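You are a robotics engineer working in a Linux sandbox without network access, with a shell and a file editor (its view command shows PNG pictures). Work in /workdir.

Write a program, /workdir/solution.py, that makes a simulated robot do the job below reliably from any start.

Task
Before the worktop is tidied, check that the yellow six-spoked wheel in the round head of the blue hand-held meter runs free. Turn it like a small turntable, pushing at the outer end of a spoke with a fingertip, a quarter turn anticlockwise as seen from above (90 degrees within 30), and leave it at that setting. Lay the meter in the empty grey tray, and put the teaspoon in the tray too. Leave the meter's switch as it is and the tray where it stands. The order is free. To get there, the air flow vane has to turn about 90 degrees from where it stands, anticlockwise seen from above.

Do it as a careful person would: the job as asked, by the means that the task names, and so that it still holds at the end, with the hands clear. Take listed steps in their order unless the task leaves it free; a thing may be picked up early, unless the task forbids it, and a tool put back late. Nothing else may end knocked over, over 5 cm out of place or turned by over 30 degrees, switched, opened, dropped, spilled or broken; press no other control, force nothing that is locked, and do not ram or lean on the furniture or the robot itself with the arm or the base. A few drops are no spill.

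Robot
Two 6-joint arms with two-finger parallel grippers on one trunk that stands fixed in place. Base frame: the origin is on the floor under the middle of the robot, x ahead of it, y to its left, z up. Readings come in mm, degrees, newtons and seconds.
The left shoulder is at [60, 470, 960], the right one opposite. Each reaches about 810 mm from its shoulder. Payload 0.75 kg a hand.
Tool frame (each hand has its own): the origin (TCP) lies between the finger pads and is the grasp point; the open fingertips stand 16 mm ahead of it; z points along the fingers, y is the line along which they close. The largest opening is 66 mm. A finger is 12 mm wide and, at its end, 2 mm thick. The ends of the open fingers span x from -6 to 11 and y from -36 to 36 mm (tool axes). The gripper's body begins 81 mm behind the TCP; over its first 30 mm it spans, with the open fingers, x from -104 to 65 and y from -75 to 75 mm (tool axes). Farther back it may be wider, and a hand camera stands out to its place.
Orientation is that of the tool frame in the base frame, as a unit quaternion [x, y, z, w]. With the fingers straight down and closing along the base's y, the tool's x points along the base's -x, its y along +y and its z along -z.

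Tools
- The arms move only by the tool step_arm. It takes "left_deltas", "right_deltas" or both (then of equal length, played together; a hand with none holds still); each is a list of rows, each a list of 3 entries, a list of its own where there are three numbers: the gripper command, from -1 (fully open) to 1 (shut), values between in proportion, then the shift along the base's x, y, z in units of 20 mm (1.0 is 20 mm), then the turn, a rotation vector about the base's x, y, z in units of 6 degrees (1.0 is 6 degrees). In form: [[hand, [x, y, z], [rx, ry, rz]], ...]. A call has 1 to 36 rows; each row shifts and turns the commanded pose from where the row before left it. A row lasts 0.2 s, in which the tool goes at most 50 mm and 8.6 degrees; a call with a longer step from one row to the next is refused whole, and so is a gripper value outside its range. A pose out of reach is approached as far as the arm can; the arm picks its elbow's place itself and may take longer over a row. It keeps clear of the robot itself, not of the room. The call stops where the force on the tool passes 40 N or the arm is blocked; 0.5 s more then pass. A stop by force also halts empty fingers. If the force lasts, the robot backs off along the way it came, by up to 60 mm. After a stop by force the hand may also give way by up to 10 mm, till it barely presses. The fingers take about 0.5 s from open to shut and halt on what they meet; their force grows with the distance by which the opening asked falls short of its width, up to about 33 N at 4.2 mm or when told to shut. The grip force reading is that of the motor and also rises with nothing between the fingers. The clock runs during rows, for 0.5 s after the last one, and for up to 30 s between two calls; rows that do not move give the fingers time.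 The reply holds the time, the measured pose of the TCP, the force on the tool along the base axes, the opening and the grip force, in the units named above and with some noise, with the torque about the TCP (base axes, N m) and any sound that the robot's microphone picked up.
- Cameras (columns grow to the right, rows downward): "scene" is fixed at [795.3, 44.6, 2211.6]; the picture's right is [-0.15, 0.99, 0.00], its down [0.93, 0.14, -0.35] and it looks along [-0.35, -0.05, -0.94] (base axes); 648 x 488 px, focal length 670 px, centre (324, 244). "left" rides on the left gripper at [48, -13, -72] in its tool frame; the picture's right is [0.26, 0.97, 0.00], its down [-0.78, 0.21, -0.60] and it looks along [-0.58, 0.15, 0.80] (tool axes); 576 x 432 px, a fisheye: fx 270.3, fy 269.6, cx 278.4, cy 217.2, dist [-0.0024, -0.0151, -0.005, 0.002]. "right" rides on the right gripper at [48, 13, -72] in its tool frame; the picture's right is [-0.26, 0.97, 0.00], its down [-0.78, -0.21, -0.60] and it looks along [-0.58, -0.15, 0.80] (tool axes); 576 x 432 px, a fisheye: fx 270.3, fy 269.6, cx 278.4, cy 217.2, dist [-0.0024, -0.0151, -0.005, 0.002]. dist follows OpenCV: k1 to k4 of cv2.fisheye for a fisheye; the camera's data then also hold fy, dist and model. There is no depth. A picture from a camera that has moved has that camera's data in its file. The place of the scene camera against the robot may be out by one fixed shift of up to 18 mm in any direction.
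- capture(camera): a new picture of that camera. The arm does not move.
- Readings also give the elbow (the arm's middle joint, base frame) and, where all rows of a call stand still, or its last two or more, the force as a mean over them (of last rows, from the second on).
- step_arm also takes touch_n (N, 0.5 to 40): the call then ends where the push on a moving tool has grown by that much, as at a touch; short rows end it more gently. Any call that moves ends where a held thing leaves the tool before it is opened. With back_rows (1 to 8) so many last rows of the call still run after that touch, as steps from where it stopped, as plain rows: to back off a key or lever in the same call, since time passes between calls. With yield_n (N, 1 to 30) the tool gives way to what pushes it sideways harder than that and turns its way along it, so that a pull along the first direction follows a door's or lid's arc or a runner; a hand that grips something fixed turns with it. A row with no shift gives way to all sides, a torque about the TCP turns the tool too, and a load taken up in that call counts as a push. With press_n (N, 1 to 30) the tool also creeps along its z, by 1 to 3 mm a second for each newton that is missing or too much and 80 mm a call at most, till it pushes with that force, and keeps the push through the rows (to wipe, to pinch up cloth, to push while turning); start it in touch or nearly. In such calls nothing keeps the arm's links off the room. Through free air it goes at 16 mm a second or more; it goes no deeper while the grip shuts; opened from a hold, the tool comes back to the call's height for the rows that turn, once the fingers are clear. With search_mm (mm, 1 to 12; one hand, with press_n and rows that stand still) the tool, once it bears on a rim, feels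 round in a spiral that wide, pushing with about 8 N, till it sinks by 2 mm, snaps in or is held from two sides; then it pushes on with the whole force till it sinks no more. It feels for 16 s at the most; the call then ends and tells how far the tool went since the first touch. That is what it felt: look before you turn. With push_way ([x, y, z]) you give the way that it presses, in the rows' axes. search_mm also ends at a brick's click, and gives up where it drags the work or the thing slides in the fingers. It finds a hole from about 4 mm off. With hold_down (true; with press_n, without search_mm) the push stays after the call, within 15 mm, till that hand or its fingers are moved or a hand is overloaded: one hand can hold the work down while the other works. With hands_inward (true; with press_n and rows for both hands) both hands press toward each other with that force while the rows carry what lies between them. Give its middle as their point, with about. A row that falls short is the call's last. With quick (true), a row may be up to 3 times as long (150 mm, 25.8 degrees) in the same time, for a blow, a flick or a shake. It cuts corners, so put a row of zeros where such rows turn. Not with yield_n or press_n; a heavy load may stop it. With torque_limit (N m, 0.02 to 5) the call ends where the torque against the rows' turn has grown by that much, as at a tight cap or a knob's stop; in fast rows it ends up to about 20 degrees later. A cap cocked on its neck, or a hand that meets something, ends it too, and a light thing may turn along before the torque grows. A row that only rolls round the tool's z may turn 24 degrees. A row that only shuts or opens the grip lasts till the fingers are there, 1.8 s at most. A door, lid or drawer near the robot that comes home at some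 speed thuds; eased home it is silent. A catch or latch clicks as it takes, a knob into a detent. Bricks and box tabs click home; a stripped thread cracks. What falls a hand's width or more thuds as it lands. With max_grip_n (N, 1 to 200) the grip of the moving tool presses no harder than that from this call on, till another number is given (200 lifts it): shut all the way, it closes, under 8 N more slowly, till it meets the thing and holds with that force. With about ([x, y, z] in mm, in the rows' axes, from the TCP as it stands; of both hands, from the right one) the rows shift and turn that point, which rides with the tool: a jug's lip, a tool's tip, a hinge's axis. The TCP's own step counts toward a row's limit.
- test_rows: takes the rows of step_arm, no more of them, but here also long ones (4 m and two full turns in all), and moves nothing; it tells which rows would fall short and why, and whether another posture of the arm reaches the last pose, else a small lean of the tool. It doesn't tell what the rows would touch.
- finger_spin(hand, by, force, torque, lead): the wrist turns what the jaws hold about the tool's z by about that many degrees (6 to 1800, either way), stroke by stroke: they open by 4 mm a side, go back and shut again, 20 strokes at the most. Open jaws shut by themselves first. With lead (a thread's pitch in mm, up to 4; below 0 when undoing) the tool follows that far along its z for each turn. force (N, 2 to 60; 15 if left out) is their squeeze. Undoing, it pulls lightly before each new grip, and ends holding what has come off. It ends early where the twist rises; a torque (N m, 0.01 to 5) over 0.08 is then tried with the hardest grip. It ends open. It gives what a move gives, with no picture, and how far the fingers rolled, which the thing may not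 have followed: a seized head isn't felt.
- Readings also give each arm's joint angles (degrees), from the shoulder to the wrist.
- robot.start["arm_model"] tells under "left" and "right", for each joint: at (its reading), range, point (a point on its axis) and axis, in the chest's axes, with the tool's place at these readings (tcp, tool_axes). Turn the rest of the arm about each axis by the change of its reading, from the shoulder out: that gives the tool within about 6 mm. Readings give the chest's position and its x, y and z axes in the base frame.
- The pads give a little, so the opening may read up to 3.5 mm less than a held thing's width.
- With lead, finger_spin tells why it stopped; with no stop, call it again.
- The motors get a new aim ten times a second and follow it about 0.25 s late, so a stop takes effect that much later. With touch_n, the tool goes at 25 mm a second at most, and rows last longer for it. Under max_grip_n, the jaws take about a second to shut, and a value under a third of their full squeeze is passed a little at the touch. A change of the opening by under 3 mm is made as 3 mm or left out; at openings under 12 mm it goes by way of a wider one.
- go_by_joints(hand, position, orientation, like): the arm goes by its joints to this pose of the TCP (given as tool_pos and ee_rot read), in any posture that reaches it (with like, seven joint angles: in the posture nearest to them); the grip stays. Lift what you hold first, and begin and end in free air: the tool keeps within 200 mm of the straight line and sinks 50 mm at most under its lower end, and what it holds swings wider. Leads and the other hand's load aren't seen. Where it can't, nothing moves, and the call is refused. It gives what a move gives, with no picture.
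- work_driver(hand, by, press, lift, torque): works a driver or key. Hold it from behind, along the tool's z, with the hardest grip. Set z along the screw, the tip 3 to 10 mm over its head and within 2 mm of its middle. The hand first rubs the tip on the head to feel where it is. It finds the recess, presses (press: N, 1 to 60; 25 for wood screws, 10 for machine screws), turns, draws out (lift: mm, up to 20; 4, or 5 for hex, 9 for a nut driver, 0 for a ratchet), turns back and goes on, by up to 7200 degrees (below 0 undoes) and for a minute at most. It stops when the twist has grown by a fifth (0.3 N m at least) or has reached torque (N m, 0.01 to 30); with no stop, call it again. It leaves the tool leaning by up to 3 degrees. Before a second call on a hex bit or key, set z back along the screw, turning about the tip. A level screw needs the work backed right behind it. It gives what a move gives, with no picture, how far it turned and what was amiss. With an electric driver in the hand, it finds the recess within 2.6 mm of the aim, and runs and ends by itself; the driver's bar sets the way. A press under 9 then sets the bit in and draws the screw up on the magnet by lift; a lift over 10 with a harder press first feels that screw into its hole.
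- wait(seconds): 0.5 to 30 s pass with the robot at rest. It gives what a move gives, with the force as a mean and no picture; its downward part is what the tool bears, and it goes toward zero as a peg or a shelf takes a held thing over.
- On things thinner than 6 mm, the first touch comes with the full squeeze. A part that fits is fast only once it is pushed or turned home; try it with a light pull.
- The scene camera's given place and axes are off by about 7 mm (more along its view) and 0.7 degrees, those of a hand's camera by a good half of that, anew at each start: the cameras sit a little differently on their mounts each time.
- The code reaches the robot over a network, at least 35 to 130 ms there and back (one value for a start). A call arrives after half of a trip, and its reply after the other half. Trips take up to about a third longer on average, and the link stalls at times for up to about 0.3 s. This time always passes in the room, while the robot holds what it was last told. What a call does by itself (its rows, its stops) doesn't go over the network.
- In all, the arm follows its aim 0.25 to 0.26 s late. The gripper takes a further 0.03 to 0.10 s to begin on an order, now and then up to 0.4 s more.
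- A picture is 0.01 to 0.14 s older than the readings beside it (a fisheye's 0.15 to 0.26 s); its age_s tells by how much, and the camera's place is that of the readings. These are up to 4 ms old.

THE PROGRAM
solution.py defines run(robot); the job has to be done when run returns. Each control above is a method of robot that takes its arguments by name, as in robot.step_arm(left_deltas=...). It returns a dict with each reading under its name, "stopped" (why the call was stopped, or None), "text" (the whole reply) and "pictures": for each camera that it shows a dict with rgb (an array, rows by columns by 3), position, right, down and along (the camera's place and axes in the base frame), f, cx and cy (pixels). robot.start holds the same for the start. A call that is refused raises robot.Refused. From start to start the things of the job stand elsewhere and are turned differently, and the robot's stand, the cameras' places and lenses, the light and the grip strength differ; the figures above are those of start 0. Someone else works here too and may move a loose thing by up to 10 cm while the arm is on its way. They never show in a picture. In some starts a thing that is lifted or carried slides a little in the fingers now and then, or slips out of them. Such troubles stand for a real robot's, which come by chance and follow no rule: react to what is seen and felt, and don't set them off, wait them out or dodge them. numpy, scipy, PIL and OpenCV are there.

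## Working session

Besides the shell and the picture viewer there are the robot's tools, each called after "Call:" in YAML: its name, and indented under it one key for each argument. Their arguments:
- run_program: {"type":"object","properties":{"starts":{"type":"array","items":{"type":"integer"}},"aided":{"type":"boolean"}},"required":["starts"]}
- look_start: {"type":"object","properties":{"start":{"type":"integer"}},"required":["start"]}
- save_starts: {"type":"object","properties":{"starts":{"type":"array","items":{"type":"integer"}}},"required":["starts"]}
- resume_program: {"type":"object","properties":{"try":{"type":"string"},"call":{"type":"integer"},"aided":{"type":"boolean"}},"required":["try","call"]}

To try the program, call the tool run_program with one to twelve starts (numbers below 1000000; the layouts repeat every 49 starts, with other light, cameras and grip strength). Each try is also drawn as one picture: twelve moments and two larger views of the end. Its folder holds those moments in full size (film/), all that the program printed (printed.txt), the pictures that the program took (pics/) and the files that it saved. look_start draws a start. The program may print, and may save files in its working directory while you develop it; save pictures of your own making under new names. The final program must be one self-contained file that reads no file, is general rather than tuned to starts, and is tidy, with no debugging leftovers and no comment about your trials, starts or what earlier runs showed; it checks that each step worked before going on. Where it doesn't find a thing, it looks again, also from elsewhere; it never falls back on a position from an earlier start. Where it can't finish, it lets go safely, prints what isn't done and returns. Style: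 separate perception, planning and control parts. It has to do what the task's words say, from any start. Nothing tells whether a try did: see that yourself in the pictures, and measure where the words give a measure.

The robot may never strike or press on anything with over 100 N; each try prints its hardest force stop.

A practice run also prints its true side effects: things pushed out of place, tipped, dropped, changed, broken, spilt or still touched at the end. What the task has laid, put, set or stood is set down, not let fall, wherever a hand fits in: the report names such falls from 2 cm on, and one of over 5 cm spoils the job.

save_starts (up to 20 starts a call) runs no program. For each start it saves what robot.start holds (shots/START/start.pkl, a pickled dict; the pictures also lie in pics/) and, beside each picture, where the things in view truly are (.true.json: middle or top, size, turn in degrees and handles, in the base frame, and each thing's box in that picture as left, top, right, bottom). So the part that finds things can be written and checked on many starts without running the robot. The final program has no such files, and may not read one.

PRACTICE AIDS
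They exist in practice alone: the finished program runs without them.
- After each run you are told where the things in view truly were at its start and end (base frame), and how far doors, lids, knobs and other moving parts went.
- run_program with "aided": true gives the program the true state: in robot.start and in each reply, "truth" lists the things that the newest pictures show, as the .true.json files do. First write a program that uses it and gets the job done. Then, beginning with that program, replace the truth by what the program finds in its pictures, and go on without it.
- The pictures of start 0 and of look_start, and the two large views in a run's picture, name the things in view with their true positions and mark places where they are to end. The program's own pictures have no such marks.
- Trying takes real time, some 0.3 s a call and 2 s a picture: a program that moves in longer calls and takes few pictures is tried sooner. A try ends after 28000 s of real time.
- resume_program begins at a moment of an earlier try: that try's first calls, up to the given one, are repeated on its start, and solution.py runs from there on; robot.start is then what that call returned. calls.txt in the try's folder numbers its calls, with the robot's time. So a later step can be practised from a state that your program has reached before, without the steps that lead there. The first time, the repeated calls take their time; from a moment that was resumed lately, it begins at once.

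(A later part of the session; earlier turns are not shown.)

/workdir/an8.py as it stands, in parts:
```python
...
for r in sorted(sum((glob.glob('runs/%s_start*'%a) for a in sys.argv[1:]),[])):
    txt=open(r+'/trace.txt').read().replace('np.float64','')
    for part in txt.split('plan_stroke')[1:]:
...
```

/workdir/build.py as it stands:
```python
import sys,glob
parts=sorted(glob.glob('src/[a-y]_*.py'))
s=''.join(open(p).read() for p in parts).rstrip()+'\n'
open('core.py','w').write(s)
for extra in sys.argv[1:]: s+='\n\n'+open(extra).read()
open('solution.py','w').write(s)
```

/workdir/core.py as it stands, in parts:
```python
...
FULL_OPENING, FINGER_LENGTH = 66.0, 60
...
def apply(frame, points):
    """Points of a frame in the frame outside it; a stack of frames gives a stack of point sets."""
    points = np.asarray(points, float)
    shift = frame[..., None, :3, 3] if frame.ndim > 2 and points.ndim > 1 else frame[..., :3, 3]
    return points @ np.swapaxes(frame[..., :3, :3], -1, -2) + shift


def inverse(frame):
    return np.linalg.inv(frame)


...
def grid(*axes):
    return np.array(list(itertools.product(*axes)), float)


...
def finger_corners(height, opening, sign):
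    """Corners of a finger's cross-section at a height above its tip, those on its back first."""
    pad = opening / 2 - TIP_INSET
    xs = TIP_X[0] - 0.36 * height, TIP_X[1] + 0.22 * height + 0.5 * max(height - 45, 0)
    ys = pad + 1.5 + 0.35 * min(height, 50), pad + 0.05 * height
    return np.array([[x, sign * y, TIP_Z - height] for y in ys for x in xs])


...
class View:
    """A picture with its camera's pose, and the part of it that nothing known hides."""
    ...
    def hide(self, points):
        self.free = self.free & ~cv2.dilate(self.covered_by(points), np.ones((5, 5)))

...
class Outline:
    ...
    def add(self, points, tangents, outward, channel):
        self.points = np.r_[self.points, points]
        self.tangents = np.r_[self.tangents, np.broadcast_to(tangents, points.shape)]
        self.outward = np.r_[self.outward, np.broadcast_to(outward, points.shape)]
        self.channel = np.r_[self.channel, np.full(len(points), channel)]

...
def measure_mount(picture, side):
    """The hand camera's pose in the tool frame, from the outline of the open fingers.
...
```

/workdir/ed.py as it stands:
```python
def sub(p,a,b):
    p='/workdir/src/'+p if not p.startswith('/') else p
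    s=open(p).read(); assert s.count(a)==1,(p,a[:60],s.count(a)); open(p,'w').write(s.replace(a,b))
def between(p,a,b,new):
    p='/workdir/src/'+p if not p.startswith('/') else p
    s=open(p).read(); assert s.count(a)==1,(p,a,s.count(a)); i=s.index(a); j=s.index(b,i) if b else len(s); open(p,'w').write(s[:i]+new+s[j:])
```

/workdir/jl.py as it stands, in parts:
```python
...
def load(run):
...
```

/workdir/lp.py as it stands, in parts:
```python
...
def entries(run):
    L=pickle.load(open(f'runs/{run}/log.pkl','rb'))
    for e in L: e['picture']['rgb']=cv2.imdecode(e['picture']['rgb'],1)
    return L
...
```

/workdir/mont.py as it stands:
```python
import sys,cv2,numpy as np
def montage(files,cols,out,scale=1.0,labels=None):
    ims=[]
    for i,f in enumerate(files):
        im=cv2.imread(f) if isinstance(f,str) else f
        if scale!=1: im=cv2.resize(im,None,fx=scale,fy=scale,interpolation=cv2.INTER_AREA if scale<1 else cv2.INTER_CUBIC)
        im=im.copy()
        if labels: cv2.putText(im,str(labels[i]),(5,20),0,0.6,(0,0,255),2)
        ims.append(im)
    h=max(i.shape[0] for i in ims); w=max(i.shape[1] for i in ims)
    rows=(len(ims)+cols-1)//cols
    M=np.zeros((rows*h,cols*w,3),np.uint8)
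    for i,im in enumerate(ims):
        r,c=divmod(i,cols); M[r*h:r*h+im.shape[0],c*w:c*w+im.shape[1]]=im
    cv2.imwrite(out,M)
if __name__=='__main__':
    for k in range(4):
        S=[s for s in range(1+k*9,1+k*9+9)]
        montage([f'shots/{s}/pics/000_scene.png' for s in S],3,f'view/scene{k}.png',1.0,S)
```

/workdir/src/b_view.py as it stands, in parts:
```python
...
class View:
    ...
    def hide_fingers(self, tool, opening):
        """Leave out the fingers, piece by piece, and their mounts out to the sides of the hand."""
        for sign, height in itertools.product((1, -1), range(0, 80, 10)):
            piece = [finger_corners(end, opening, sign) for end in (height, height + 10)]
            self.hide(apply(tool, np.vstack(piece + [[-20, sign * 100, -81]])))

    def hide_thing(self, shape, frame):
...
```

```bash
cd /workdir && cat > q13.py <<'EOF'
import glob,pickle,numpy as np,cv2,itertools,sys
from multiprocessing import Pool
from core import *
from mont import montage
def mk(guard,top,extra):
    def hf(self,tool,opening):
        for sign,height in itertools.product((1,-1),range(0,top,10)):
            piece=apply(tool,np.vstack([finger_corners(end,opening,sign) for end in (height,height+10)]))
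            if apply(inverse(self.camera),piece)[:,2].min()>guard:
                self.hide(np.vstack([piece,apply(tool,[[-20,sign*100,-81]])]) if extra else piece)
    return hf
V={'old':mk(8,80,0),'new':mk(-99,80,1),'guard':mk(8,80,1),'top70':mk(-99,70,1),'top60':mk(-99,60,1)}
def work(f):
    st=pickle.load(open(f,'rb'));out=[]
    for side in('left','right'):
        p=st['pictures'][side];m,sh=measure_mount(p,side)
        for op in (2,10,17,20,22,30,44,54,66):
            r=[]
            for k,h in V.items():
                v=View(p,m);f0=v.free.copy();h(v,np.eye(4),op)
                r.append((f0[:100].sum()-v.free[:100].sum())/f0[:100].sum());r.append(1-v.free.sum()/f0.sum())
            out.append((f,side,op,m,r))
    return out
if __name__=='__main__':
    fs=sorted(glob.glob('shots/*/start.pkl'));print(len(fs))
    R=sum(Pool(8).map(work,fs),[])
    np.set_printoptions(precision=2,suppress=True,linewidth=200)
    print(list(V))
    for op in (2,10,17,20,22,30,44,54,66):
        a=np.array([r[4] for r in R if r[2]==op]);print(op,'top max',a[:,::2].max(0),'all mean',a[:,1::2].mean(0),'max',a[:,1::2].max(0))
    M=np.array([r[3][:3,3]*[1,-1 if r[1]=='left' else 1,1] for r in R if r[2]==66]);print(M.mean(0),M.min(0),M.max(0))
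EOF
python q13.py
```

```text
98
['old', 'new', 'guard', 'top70', 'top60']
2 top max [0.07 0.88 0.08 0.01 0.  ] all mean [0.34 0.55 0.49 0.44 0.35] max [0.48 0.96 0.7  0.63 0.45]
10 top max [0.1  0.86 0.12 0.02 0.  ] all mean [0.36 0.55 0.49 0.44 0.35] max [0.5  0.9  0.69 0.62 0.44]
17 top max [0.14 0.72 0.14 0.02 0.  ] all mean [0.35 0.51 0.46 0.42 0.34] max [0.49 0.82 0.64 0.56 0.42]
20 top max [0.03 0.56 0.03 0.03 0.  ] all mean [0.34 0.49 0.44 0.41 0.33] max [0.42 0.84 0.58 0.54 0.42]
22 top max [0.03 0.8  0.03 0.03 0.  ] all mean [0.34 0.48 0.44 0.41 0.33] max [0.41 0.85 0.57 0.53 0.41]
30 top max [0.04 0.25 0.04 0.03 0.  ] all mean [0.33 0.44 0.41 0.39 0.32] max [0.4  0.57 0.51 0.49 0.4 ]
44 top max [0.03 0.06 0.03 0.01 0.  ] all mean [0.31 0.38 0.37 0.36 0.3 ] max [0.37 0.45 0.45 0.41 0.36]
54 top max [0.02 0.02 0.02 0.   0.  ] all mean [0.3  0.35 0.34 0.33 0.29] max [0.34 0.4  0.4  0.37 0.32]
66 top max [0. 0. 0. 0. 0.] all mean [0.27 0.31 0.3  0.29 0.26] max [0.3  0.35 0.34 0.32 0.29]
[ 48.2   12.55 -71.08] [ 40.16   4.93 -82.  ] [ 55.69  18.21 -60.91]
```

```bash
cd /workdir && cat > q14.py <<'EOF'
import pickle,numpy as np,cv2,sys
from lp import *
from q13 import V
ims=[];lab=[]
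for r in ('036_start153','036_start171','036_start147','035_start133'):
    start,MOV=pickle.load(open('runs/'+r+'/mov.pkl','rb'));byn={m['n']:m for m in MOV}
    L=entries(r);mounts={};got=set()
    for e in L:
        mv=byn.get(e['n']-1)
        if not mv or 'guess' not in e:continue
        s,g=mv['side'],mv['finger_gap']
        if g>65 and s not in mounts:mounts[s]=measure_mount(e['picture'],s)[0]
        k=0 if g<10 else 1 if 18<g<26 else 2 if 48<g<60 else None
        if k is None or k in got or s not in mounts:continue
        got.add(k);im=e['picture']['rgb'][...,::-1].copy()
        for n,c in (('top70',(0,0,255)),('top60',(0,255,0))):
            v=View(e['picture'],mounts[s]);V[n](v,np.eye(4),g)
            cs,_=cv2.findContours(v.free,cv2.RETR_LIST,cv2.CHAIN_APPROX_NONE);cv2.drawContours(im,cs,-1,c,1)
        ims.append(im);lab.append('%s %s %.0f'%(r[9:],s,g))
montage(ims,3,'view/m.png',0.8,lab)
EOF
python q14.py
```

```text
(no output)
```

View /workdir/view/m.png

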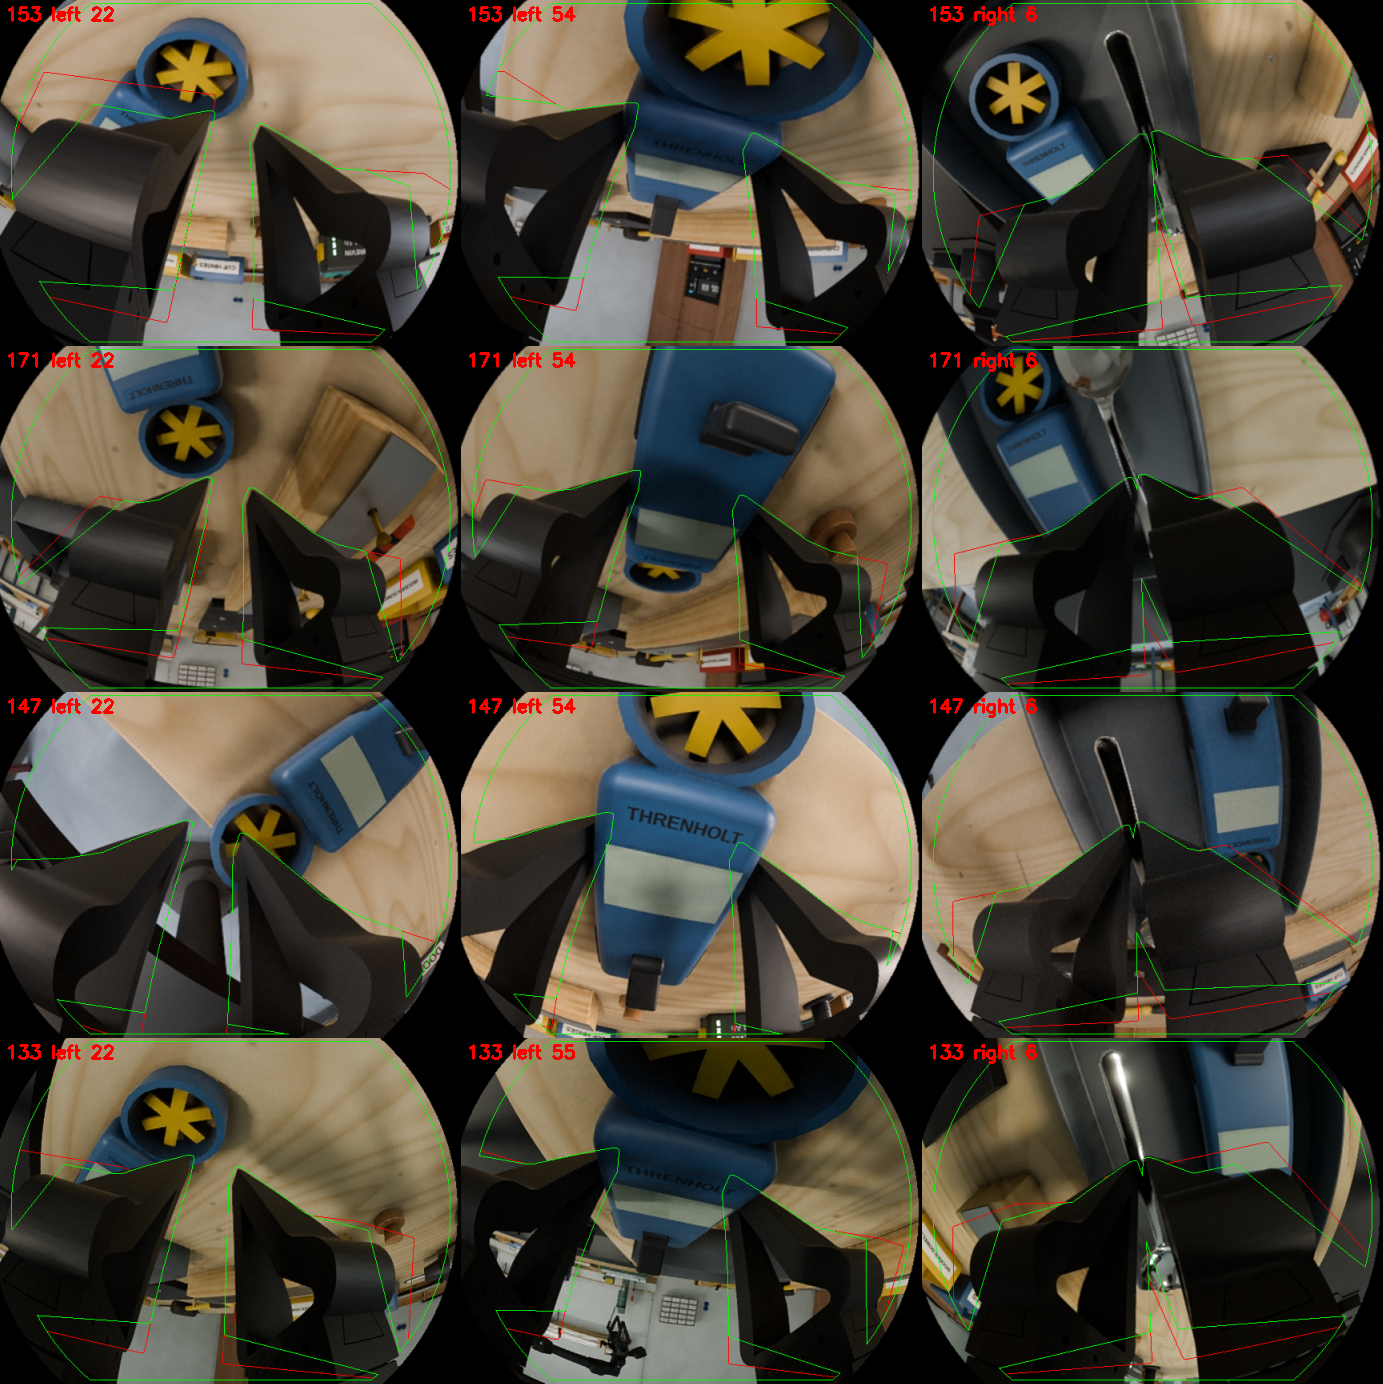

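```bash
cd /workdir && python - <<'EOF'
from ed import sub
sub('src/b_view.py','''        """Leave out the fingers, piece by piece, and their mounts out to the sides of the hand."""
        for sign, height in itertools.product((1, -1), range(0, 80, 10)):
            piece = [finger_corners(end, opening, sign) for end in (height, height + 10)]
            self.hide(apply(tool, np.vstack(piece + [[-20, sign * 100, -81]])))
''','''        """Leave out the fingers, piece by piece, and their mounts."""
        for sign in (1, -1):
            corners = [finger_corners(height, opening, sign) for height in range(0, FINGER_LENGTH + 1, 10)]
            mount = grid((-25, 27), sign * (opening / 2 + np.array([3, 36])), (-42, -81))
            for piece in [np.r_[lower, upper] for lower, upper in zip(corners, corners[1:])] + [mount]:
                self.hide(apply(tool, piece))
''')
EOF
python build.py trace.py
sed -i "s/^V={.*/V={'old':mk(8,80,0),'top60':mk(-99,60,1),'cur':View.hide_fingers}/" q13.py
sed -i "s/(('top70',(0,0,255)),('top60',(0,255,0)))/(('cur',(0,255,0)),)/" q14.py
python q13.py; python q14.py
```

```text
98
['old', 'top60', 'cur']
2 top max [0.07 0.   0.88] all mean [0.34 0.35 0.55] max [0.48 0.45 0.96]
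10 top max [0.1  0.   0.86] all mean [0.36 0.35 0.55] max [0.5  0.44 0.9 ]
17 top max [0.14 0.   0.72] all mean [0.35 0.34 0.51] max [0.49 0.42 0.82]
20 top max [0.03 0.   0.56] all mean [0.34 0.33 0.49] max [0.42 0.42 0.84]
22 top max [0.03 0.   0.8 ] all mean [0.34 0.33 0.48] max [0.41 0.41 0.85]
30 top max [0.04 0.   0.25] all mean [0.33 0.32 0.44] max [0.4  0.4  0.57]
44 top max [0.03 0.   0.06] all mean [0.31 0.3  0.38] max [0.37 0.36 0.45]
54 top max [0.02 0.   0.02] all mean [0.3  0.29 0.35] max [0.34 0.32 0.4 ]
66 top max [0. 0. 0.] all mean [0.27 0.26 0.31] max [0.3  0.29 0.35]
[ 48.2   12.55 -71.08] [ 40.16   4.93 -82.  ] [ 55.69  18.21 -60.91]Traceback (most recent call last):
  File "<stdin>", line 2, in <module>
  File "/workdir/ed.py", line 3, in sub
    s=open(p).read(); assert s.count(a)==1,(p,a[:60],s.count(a)); open(p,'w').write(s.replace(a,b))
      ~~~~^^^
FileNotFoundError: [Errno 2] No such file or directory: '/workdir/src/src/b_view.py'
```

View /workdir/view/m.png

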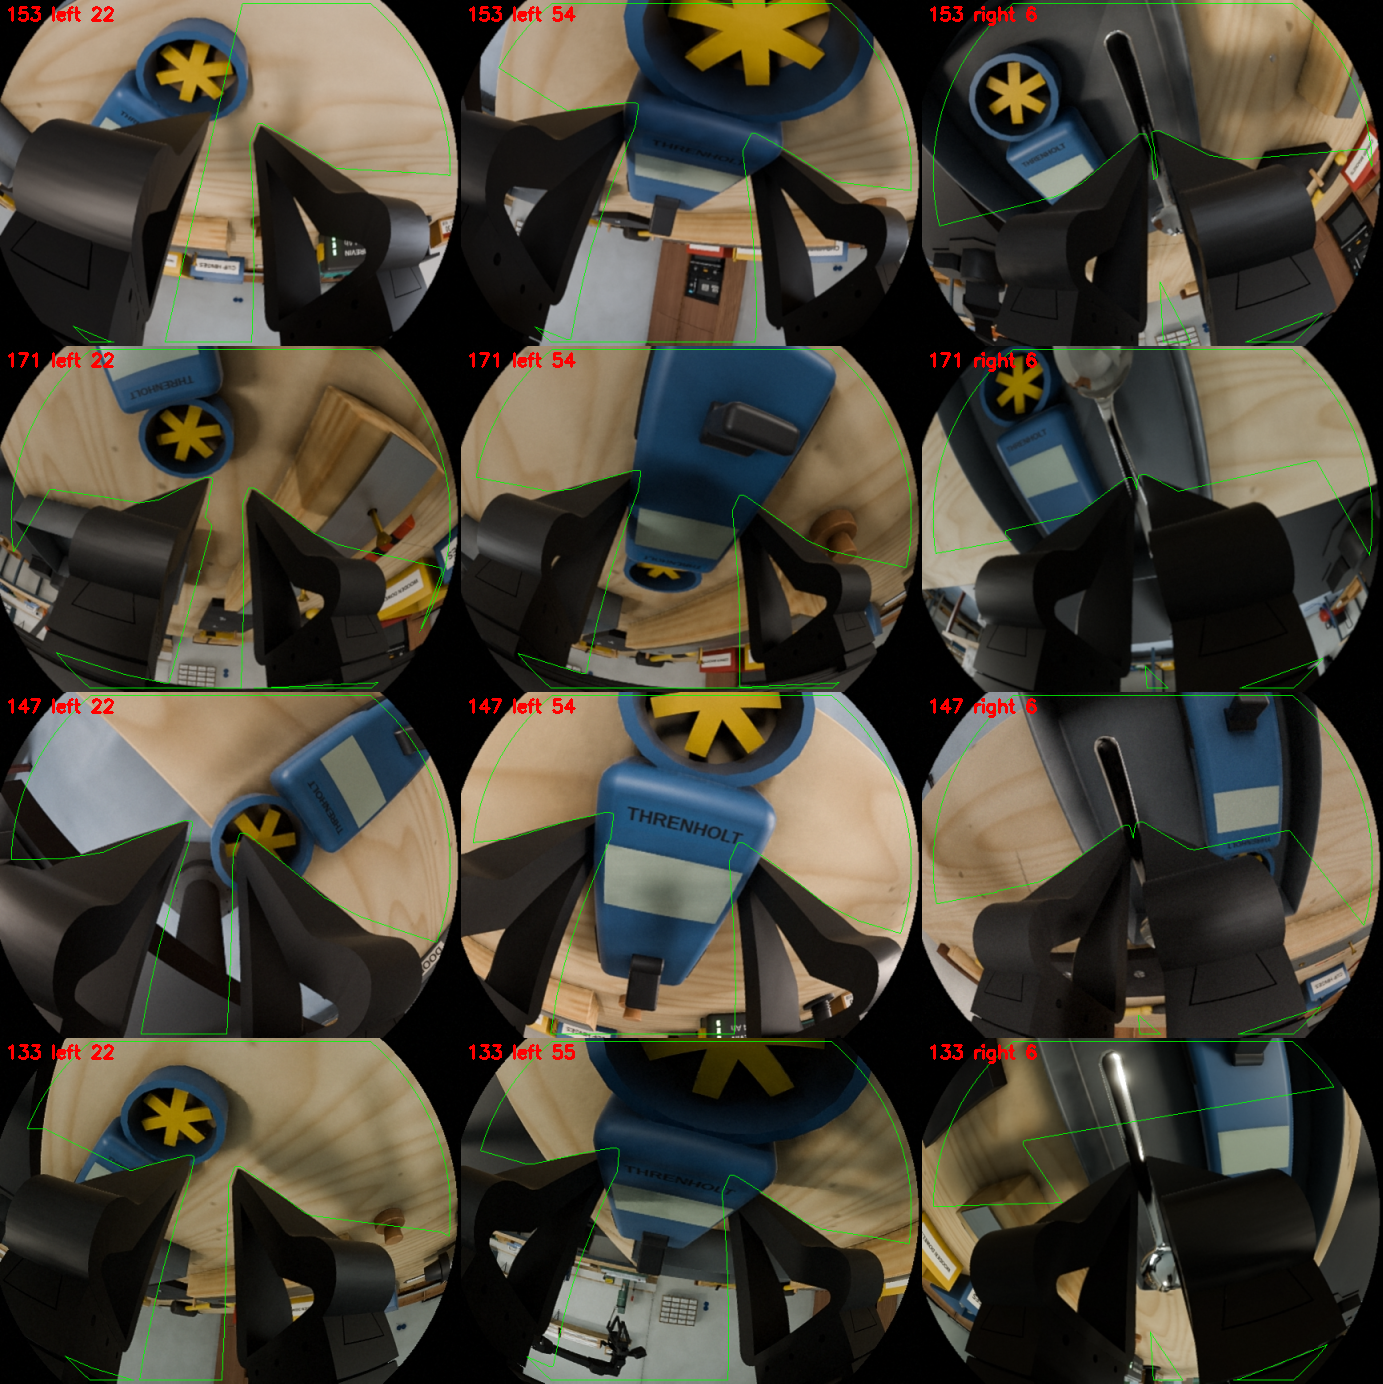

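```bash
cd /workdir && python - <<'EOF'
from ed import sub
sub('b_view.py','''        """Leave out the fingers, piece by piece, and their mounts out to the sides of the hand."""
        for sign, height in itertools.product((1, -1), range(0, 80, 10)):
            piece = [finger_corners(end, opening, sign) for end in (height, height + 10)]
            self.hide(apply(tool, np.vstack(piece + [[-20, sign * 100, -81]])))
''','''        """Leave out the fingers, piece by piece, and their mounts."""
        for sign in (1, -1):
            corners = [finger_corners(height, opening, sign) for height in range(0, FINGER_LENGTH + 1, 10)]
            mount = grid((-25, 27), sign * (opening / 2 + np.array([3, 36])), (-42, -81))
            for piece in [np.r_[lower, upper] for lower, upper in zip(corners, corners[1:])] + [mount]:
                self.hide(apply(tool, piece))
''')
EOF
python build.py trace.py
python q13.py; python q14.py
```

```text
98
['old', 'top60', 'cur']
2 top max [0.07 0.   0.  ] all mean [0.34 0.35 0.49] max [0.48 0.45 0.6 ]
10 top max [0.1 0.  0. ] all mean [0.36 0.35 0.5 ] max [0.5  0.44 0.6 ]
17 top max [0.14 0.   0.  ] all mean [0.35 0.34 0.46] max [0.49 0.42 0.56]
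20 top max [0.03 0.   0.  ] all mean [0.34 0.33 0.45] max [0.42 0.42 0.53]
22 top max [0.03 0.   0.  ] all mean [0.34 0.33 0.44] max [0.41 0.41 0.51]
30 top max [0.04 0.   0.  ] all mean [0.33 0.32 0.42] max [0.4  0.4  0.48]
44 top max [0.03 0.   0.  ] all mean [0.31 0.3  0.38] max [0.37 0.36 0.43]
54 top max [0.02 0.   0.  ] all mean [0.3  0.29 0.35] max [0.34 0.32 0.39]
66 top max [0. 0. 0.] all mean [0.27 0.26 0.31] max [0.3  0.29 0.35]
[ 48.2   12.55 -71.08] [ 40.16   4.93 -82.  ] [ 55.69  18.21 -60.91]
```

View /workdir/view/m.png

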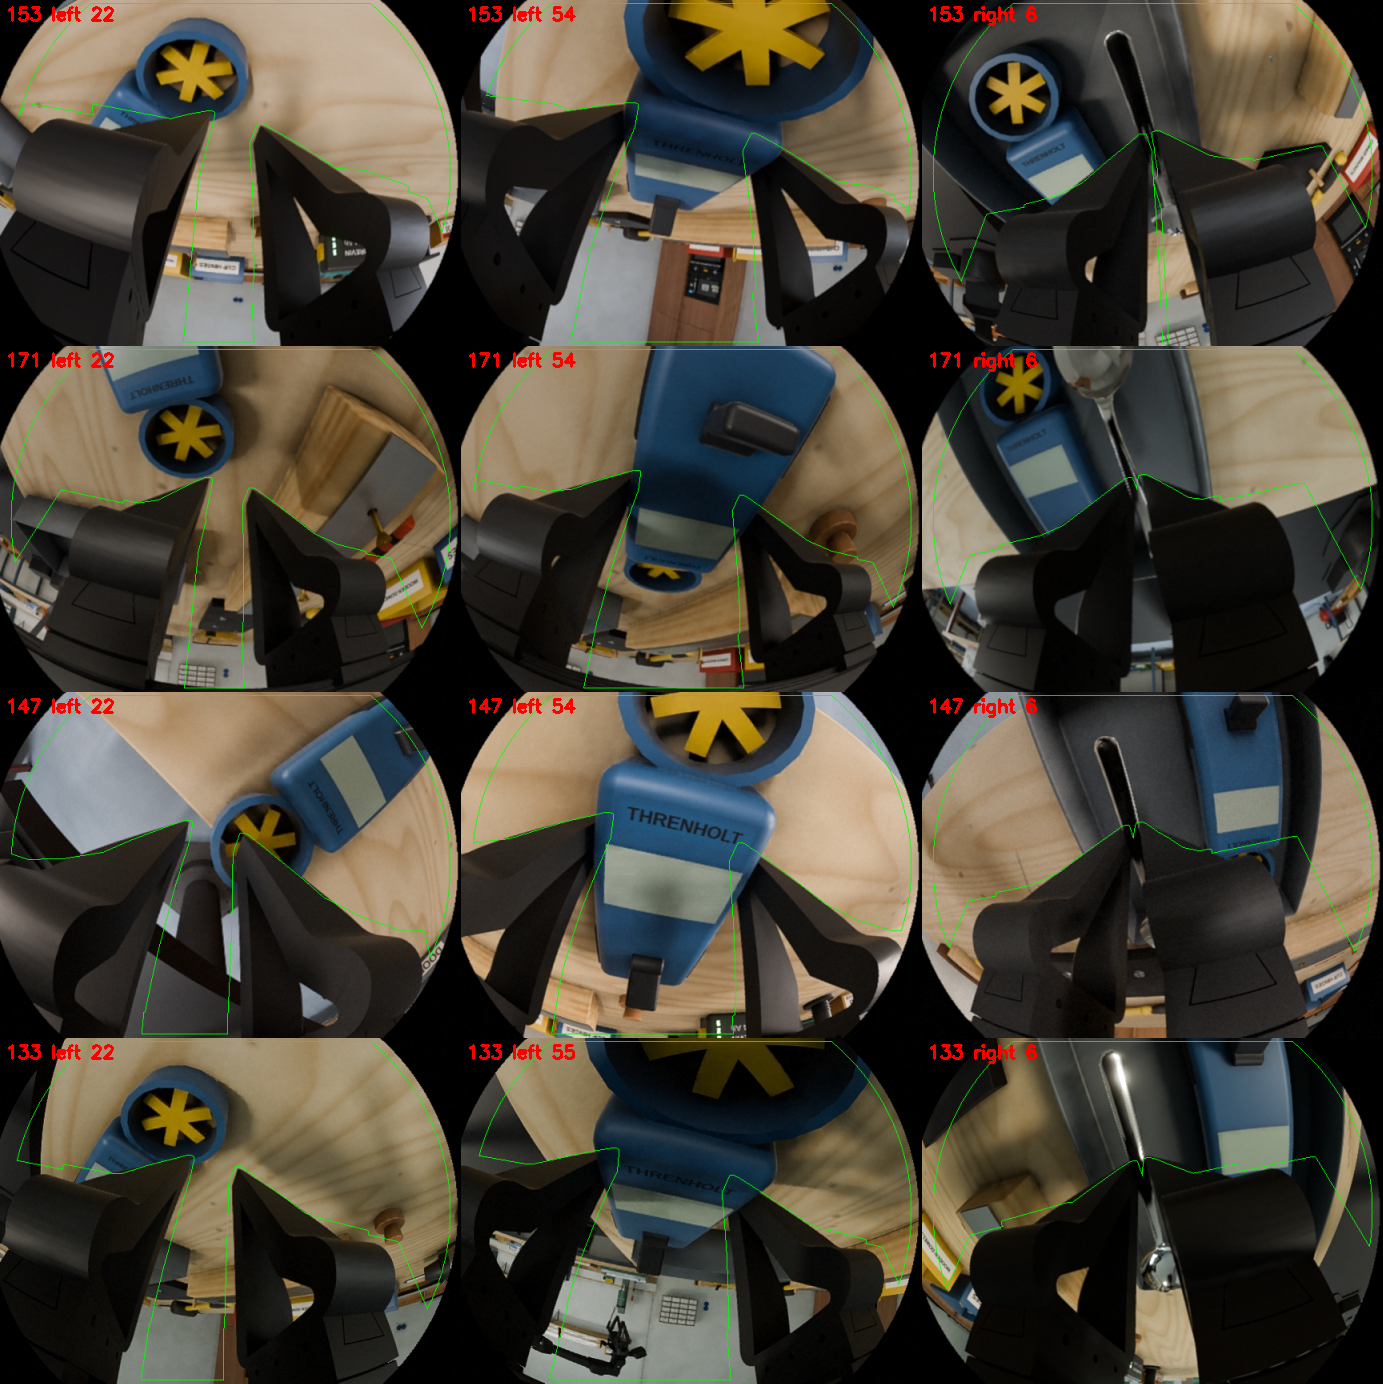

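```bash
cd /workdir && cat src/f_plan.py
```

```text
def finger_points(opening, sign, length=FINGER_LENGTH):
    return np.concatenate([finger_corners(height, opening, sign) for height in range(0, length + 1, 10)])


def jaw_points(handling):
    """Points of both fingers, and of the line between their tips, which no wall may cross."""
    first, second = (finger_points(handling.opening, sign, handling.clear) for sign in (1, -1))
    return np.r_[first, second, np.linspace(first[:4].mean(0), second[:4].mean(0), int(handling.opening / 4))]


def hand_points():
    return np.r_[border(-104, 65, -75, 75, [-81], 25), border(35, 65, -35, 35, [-59], 18)]


def gaps(points, obstacles):
    """For each box, how far the points are beside it and how far above it."""
    for (x0, x1, y0, y1, top), frame in obstacles:
        x, y, z = np.moveaxis(apply(inverse(frame), points), -1, 0)
        yield np.hypot(x - np.clip(x, x0, x1), y - np.clip(y, y0, y1)), z - top


def clearance(found_gaps):
    """The least distance within each set of points."""
    return reduce(np.minimum, (np.hypot(beside, np.maximum(above, 0)).min(-1) for beside, above in found_gaps), np.inf)


def ease(world, kinematics, tools, hovers, fingers, obstacles):
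    """How well an arm can come down to these tool poses from the ones above them, from 0 to 1."""
    slack = np.minimum(kinematics.slack(tools), kinematics.slack(hovers))
    scores = np.sqrt(ramp(slack, LEAST_SLACK, GOOD_SLACK) * ramp(np.abs(kinematics.roll(tools)), 160, 145)
                     * ramp(kinematics.bend(hovers), MOST_BEND, MOST_BEND - 4))
    possible = scores > 0
    hand, fingers = apply(tools[possible], hand_points()), apply(tools[possible], fingers)
    scores[possible] *= (ramp(clearance(gaps(fingers, obstacles)), 0, 9) * ramp(clearance(gaps(hand, obstacles)), 2, 13)
                         * (0.3 + 0.7 * ramp(clearance([world.clutter_gap(hand)]), 0, 12)))
    return scores


class Stroke(namedtuple("Stroke", "side finger pitch start end")):
    """A push round the wheel between two angles of the meter's frame. One finger goes inside the
    ring with its pad outward, leaning so that a corner of its tip drops between two spokes."""

    @property
    def way(self):
        return np.sign(self.end - self.start)

    def tip(self, opening):
        return np.array([np.interp(self.pitch, (-1, 1), TIP_X), -self.finger * (opening / 2 - TIP_INSET), TIP_Z])

    def tool(self, angle, height, opening=PUSH_OPENING):
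        """The tool's pose in the meter's frame, with the tip at a height above the spokes."""
        axes = hand_down(angle + 90 * self.finger, self.pitch)
        return pose(HUB + PUSH_RADIUS * heading(angle) + [0, 0, height] - axes @ self.tip(opening), axes)


def plan_stroke(world, kinematics, spoke, wanted):
    """The best stroke for turning the wheel by about this much, given the angle of a spoke."""
    meter, way = world.poses[METER], np.sign(wanted)
    obstacles = world.obstacles(METER) + [(BODY, meter), (SWITCH, meter)]
    leans = {22: 1.0, 15: 0.8, 0: 0.4, -15: 0.2, -25: 0.2}
    sweeps = np.linspace(0, wanted + 8 * way, 12)
    best = (0, None)
    for side, finger, lean, gap in itertools.product(kinematics, (-1, 1), leans, range(6)):
        start = wrap(spoke + SPOKE_PITCH * (gap + 0.5) + 5 * way * np.sign(lean))
        stroke = Stroke(side, finger, finger * way * lean, start, start)
        tools = meter @ stroke.tool(start + sweeps, 0)
        other_finger = finger_points(PUSH_OPENING, finger)
        scores = ease(world, kinematics[side], tools, raised(tools, 30), other_finger, obstacles)
        scores = leans[lean] * np.minimum.accumulate(scores) * np.linspace(0, 1, len(sweeps)) ** 1.5
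        scores[np.abs(sweeps) < 20] = 0
        if scores.max() > best[0]:
            best = scores.max(), stroke._replace(end=start + sweeps[scores.argmax()])
    if best[1] is None:
        raise Trouble("no fingertip can get at the wheel")
    return best[1]


def grasps(shape):
    """Tool poses in a thing's frame for holding it, and how good a hold each gives."""
    grip = GRIPS[shape]
    along, flip, pitch, slant = np.array([*grid(grip.along, (0, 180), (0, 12, -12, 20, -20, 27, -27, 34), [0]),
                                          *grid(grip.along, (0, 180), (0, 20, -20), grip.slants)]).T
    axes = turn(np.outer(slant, (1, 0, 0))) @ hand_down(flip, pitch)
    tips = apply(pose(rotation=axes), finger_corners(0, 0, 1))
    tools = pose(np.c_[np.outer(along, (1, 0)) - tips[..., :2].mean(1), grip.tip_height - tips[..., 2].min(1)], axes)
    above_it = clearance(gaps(apply(tools, hand_points()), [(box, np.eye(4)) for box in shape.boxes]))
    return tools, (ramp(above_it, 3, 12) * (1 - (pitch / 90) ** 2) * (1 - np.abs(slant) / 25)
                   * (1 - np.abs(along - grip.along[0]) / 150))


def tray_places(world, shape):
    """Poses for a thing on the tray's floor, and how good each is."""
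    xs = (0, 20, -20) if shape is SPOON else (0, 4, -4)
    x, y, flip, yaw = grid(xs, np.arange(-54, 55, 6), (0, 180), (0, 8, -8, 16, -16, 24, -24)).T
    places = world.poses[TRAY] @ flat_pose(x, y, flip + yaw, TRAY_FLOOR)
    outline = apply(places, footprint(shape))
    merit = (world.over_tray(outline).all(1) * ramp(clearance(gaps(outline, world.obstacles(shape))), 4, 14)
             * (1 - np.abs(yaw) / 200) * (1 - np.abs(x) / 200))
    return places[merit > 0], merit[merit > 0]


def worktop_places(world, shape):
    """Free poses for a thing on the worktop, and how good each is."""
    places = flat_pose(*grid(np.arange(280, 600, 25), np.arange(-400, 401, 25), np.arange(0, 360, 20)).T)
    outline = apply(places, footprint(shape))
    merit = (~world.over_tray(outline).any(1) * ramp(clearance(gaps(outline, world.obstacles(shape))), 12, 25)
             * ramp(world.at(world.room, outline).min(1), 35, 55)
             * ramp(world.at(world.footing, outline).min(1), 0, 15))
    return places[merit > 0], merit[merit > 0]


def ease_of_holding(world, kinematics, shape, tools, handling):
    """ease() for taking or letting go of a thing with the tool at these poses; leaning counts against it."""
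    leaned = kinematics.leaned(tools, handling.lean)
    hovers = kinematics.tipped(raised(leaned, CARRY_HEIGHT))
    lean = np.degrees(np.arcsin(np.abs(leaned[..., 2, 1])))
    return (ease(world, kinematics, leaned, hovers, jaw_points(handling), world.obstacles(shape))
            * (1 - 0.4 * ramp(lean, 0, handling.lean)) * (lean < handling.most_lean))


def room_for_spoon(world, kinematics, meter_places):
    """How well the spoon can go into the tray beside the meter at each of these places."""
    tray_only = copy.copy(world)
    tray_only.poses = {TRAY: world.poses[TRAY]}
    (places, merit), (holds, hold_merit) = tray_places(tray_only, SPOON), grasps(SPOON)
    release, rooms = GRIPS[SPOON].release, []
    for arm in kinematics.values():
        scores = merit[:, None] * hold_merit * ease_of_holding(tray_only, arm, SPOON, places[:, None] @ holds, release)
        best, usable = scores.max(1), scores.any(1)
        tools = arm.leaned(places @ holds[scores.argmax(1)], release.lean)
        points = np.concatenate([apply(places, footprint(SPOON)), apply(tools, jaw_points(release))], 1)
        if SPOON in world.poses and arm.slack(world.poses[SPOON] @ holds).max() < GOOD_SLACK:
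            best *= 0.4
        rooms_left = (clearance(gaps(points[usable], [(box, place) for box in METER.boxes])) for place in meter_places)
        rooms.append([(best[usable] * ramp(left, 3, 13)).max(initial=0) for left in rooms_left])
    return np.max(rooms, 0)


def goal_places(world, kinematics, shape):
    places, merit = tray_places(world, shape)
    if shape is not SPOON and not world.in_tray(SPOON):
        merit = merit * (0.01 + room_for_spoon(world, kinematics, places))
    return places, merit


Carry = namedtuple("Carry", "score side hold take place")


def plan_carry(world, kinematics, shape, goals, failed=(), stops_made=0):
    """The best way to take a thing to one of the goals, or else to a place on the worktop from
    which a second carry gets it there. The holds of failed carries count for less."""
    holds, hold_merit = grasps(shape)
    grip = GRIPS[shape]

    def eases(places, handling, merit=np.ones(1)):
        batches = np.array_split(places[:, None] @ holds, 1 + len(places) // 200)
        return merit[:, None] * np.array([np.concatenate([ease_of_holding(world, arm, shape, tools, handling)
                                                          for tools in batches]) for arm in kinematics.values()])

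    def best(scores, places):
        side, place, hold = np.unravel_index(scores.argmax(), scores.shape)
        take = list(grip.takes)[picks[:, side, 0, hold].argmax()]
        return Carry(scores.max(), list(kinematics)[side], holds[hold], take, places[place])

    if not len(goals[0]):
        raise Trouble("there is no room for the %s" % shape.name)
    picks = np.array([merit * eases(world.poses[shape][None], take) for take, merit in grip.takes.items()])
    pick = picks.max(0) * hold_merit
    for carry in failed:
        pick[list(kinematics).index(carry.side), :, np.isclose(holds, carry.hold)[:, :3, :3].all((1, 2))] *= 0.6
    put = eases(goals[0], grip.release, goals[1])
    carry = best(pick * put, goals[0])
    if carry.score < min(0.15 * 0.2 ** stops_made, 0.5 * (put * hold_merit).max()):
        stops, merit = worktop_places(world, shape)
        if len(stops):
            between = eases(stops, max(grip.takes, key=grip.takes.get), merit)
            onward = (between * hold_merit * put.max(1, keepdims=True)).max((0, 2))
            carry = max(carry, best(0.5 * pick * between * onward[:, None], stops), key=lambda option: option.score)
    if carry.score <= 0:
        raise Trouble("no arm can take the %s there" % shape.name)
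    return carry


def best_goal(world, kinematics, shape, hold, goals, near):
    """The best of the goals near a pose for a thing that is held in this way."""
    places, merit = goals
    away = distance(places, near) + np.abs(wrap(yaw_of(places) - yaw_of(near)))
    scores = ease_of_holding(world, kinematics, shape, places @ hold, GRIPS[shape].release)
    scores = scores * merit * np.exp(-away / 120)
    if scores.max() <= 0:
        raise Trouble("the %s cannot be laid down as it is held" % shape.name)
    return places[scores.argmax()]


def carry_path(world, kinematics, shape, hold, start, end):
    """Tool poses that take a held thing from one pose to another, just clear of what lies between."""
    tools = kinematics.path(start @ hold, end @ hold, 22)
    tools = kinematics.tipped(kinematics.leaned(tools, GRIPS[shape].release.lean))
    points = apply(tools, np.r_[apply(inverse(hold), footprint(shape)), hand_points()])
    lifts = np.max([np.where(beside < 15, CARRY_MARGIN - above, 0).max(1)
                    for beside, above in [*gaps(points, world.obstacles(shape)), world.clutter_gap(points)]], 0)
    lifts = ndimage.maximum_filter1d(np.maximum(lifts, 0), 3)
    return pose(np.outer(lifts, (0, 0, 1))) @ tools
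```

```bash
cd /workdir && grep -v "search \(tray\|teaspoon\)\|miss" runs/036_start171/trace.txt | sed 's/np.float64//g; s/  */ /g' | awk '/stow meter/{f=1} f' | cut -c1-190 | head -48
```

```text
143.3 #93 stow meter
149.7 #96 measure meter 30 0.9 [40 63 38 20] 0.99 [462.9 218.2 915.2] y-72 t0.1 spoke 41.2 TRUE [460. 217. 929.] -69 t0 w71.0
149.7 #96 plan_carry left 0.83 (66.0, 7, 28, 60) hold [-7.4 -0.1 24.5] y180 p12 place [382.9 3.9 918. ] y-3 t0.0 rel [ -0. -24. 3.] y180 t0.0
149.7 #96 check_tray left
159.2 #99 measure tray 30 0.52 [24 14 22 28] 0.85 [381.1 -27.2 916.1] y173 t1.7 TRUE [380. -27. 935.] -4 t0
159.2 #99 rehearse left meter 
163.6 #102 measure tray 6 [ 0 17 22 18] 0.92 [386.6 -28. 911. ] y173 t1.1 TRUE [380. -27. 935.] -4 t0
163.6 #102 pick left meter 
167.1 #104 measure meter 30 0.95 [40 63 41 28] 0.98 [458.4 215.3 915.8] y-73 t1.5 spoke 40.8 TRUE [460. 217. 929.] -69 t0 w71.0
171.2 #107 measure meter 6 [40 50 37 27] 0.99 [461.1 216.9 914.9] y-73 t0.2 spoke 41.0 TRUE [460. 217. 929.] -69 t0 w71.0
172.7 #109 measure meter 6 [40 49 37 27] 0.98 [461.1 217.1 915.4] y-73 t0.1 spoke 40.7 TRUE [460. 217. 929.] -69 t0 w71.0
174.2 #111 measure meter 6 [40 50 37 27] 0.99 [461.5 217.6 914.5] y-73 t0.2 spoke 41.0 TRUE [460. 217. 929.] -69 t0 w71.0
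183.0 #118 lower False [35.6 28.9 24.2 18.8 14. 9. 4.3 -0.3]
185.0 #120 measure meter 4 [39 29 32 27] 0.97 [461.3 216.8 915.1] y-73 t0.3 spoke 41.1 TRUE [460. 217. 929.] -69 t0 w71.0
185.0 #120 check_hold gap 54.3 hold [-7.6 -0.3 22.9] y-180 p11.8 thing [461.3 216.8 915.1] y-73 t0.3 slack 134
185.0 #120 carry_to left 
187.3 #122 measure meter 4 [39 28 33 27] 0.97 [459.7 218.7 966.8] y-73 t0.5 spoke 41.5 TRUE [459. 218. 981.] -69 t1 w71.0
187.3 #122 check_hold gap 54.3 hold [-7.5 -0.3 22.8] y-180 p11.8 thing [459.7 218.7 966.8] y-73 t0.5 slack 113
191.7 #125 measure meter 4 [39 31 18 27] 0.88 [388.5 -8.8 973.5] y-6 t7.9 spoke 41.1 TRUE [385. -9. 986.] -3 t8 w71.0
191.7 #125 check_hold gap 54.3 hold [-7.5 -0.3 22.7] y-180 p11.8 thing [388.5 -8.8 973.5] y-6 t7.9 slack 31
191.7 #125 measure tray 6 [ 0 16 0 15] 0.86 [384.8 -25. 914.3] y173 t0.4 TRUE [380. -27. 935.] -4 t0
191.7 #125 carry_to_tray goal rel [ -0. -18. 3.] y180 t0.0
191.7 #125 set_down left 
203.4 #134 lower False [41.9 35.5 29.4 20.6 18.8 13.5 6.5 3. 3.2 0.4]
208.4 #138 lower True [38.4 30.2 29.4 29.3 29.2]
208.4 #138 touch_down [-0.5 1.1 5.2] F[-11.8 20.9 -1.4] slack 38
215.1 #142 check_tray left
218.9 #145 measure tray 30 0.46 [21 13 14 38] 0.83 [379.6 -27.9 918.1] y173 t2.4 TRUE [380. -28. 935.] -4 t0
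218.9 #145 measure meter 30 0.83 [40 62 38 26] 0.98 [384.9 -14.2 918.1] y-8 t2.7 spoke 41.4 TRUE [383. -8. 933.] -4 t0 w71.0
218.9 #145 survey
223.4 #147 stow teaspoon
227.5 #149 measure teaspoon 30 1.0 [ 370.1 -232.4 915. ] y-104 t0.0 TRUE [ 373. -238. 922.] -106 t0
227.5 #149 plan_carry right 0.98 (30, 10, 12, 60) hold [-19. 0.2 16. ] y0 p-0 place [375.1 -69.9 918. ] y-6 t0.0 rel [ 0. 42. 3.] y180 t0.0
227.5 #149 check_tray right
230.2 #151 measure tray 30 0.41 [17 48 8 14] 0.80 [376.5 -23. 914.3] y178 t2.5 TRUE [380. -28. 935.] -4 t0
230.2 #151 measure meter 30 0.79 [37 59 36 25] 0.92 [379.6 -1.7 925.6] y-2 t3.9 spoke 41.2 TRUE [383. -8. 933.] -4 t0 w71.0
230.2 #151 pick right teaspoon 
233.2 #153 measure teaspoon 30 0.79 [ 374.3 -238.5 915. ] y-103 t0.0 TRUE [ 373. -238. 922.] -106 t0
237.5 #156 measure teaspoon 6 0.73 [ 373.4 -234.7 915. ] y-104 t0.0 TRUE [ 373. -238. 922.] -106 t0
238.8 #158 measure teaspoon 6 0.7 [ 373.7 -234.4 915. ] y-104 t0.0 TRUE [ 373. -238. 922.] -106 t0
243.7 #162 lower False [18.8 15.4 10.6 4.9 1.3]
251.1 #168 lower True [39.3 30.1 23.9 20.3 20.1 20.1 20.3]
251.1 #168 touch_down [ 0.5 -0.1 -3.7] F[-5.8 -4.2 5. ] slack 164
253.0 #169 MOVED teaspoon [ 3. -2. 0.]
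253.0 #170 check_hold gap 5.9 hold [-19. 0.2 16. ] y0 p-0.0 thing [ 376.4 -235.7 910.9] y-104 t0.9 slack 164
253.0 #170 carry_to right 
255.1 #172 check_hold gap 5.9 hold [-19. 0.2 16. ] y0 p-0.0 thing [ 374.2 -235.7 967.2] y-104 t0.4 slack 137
260.2 #175 check_hold gap 5.9 hold [-19. 0.2 16. ] y0 p-0.0 thing [380.7 -69.7 972.9] y-2 t1.7 slack 51
```

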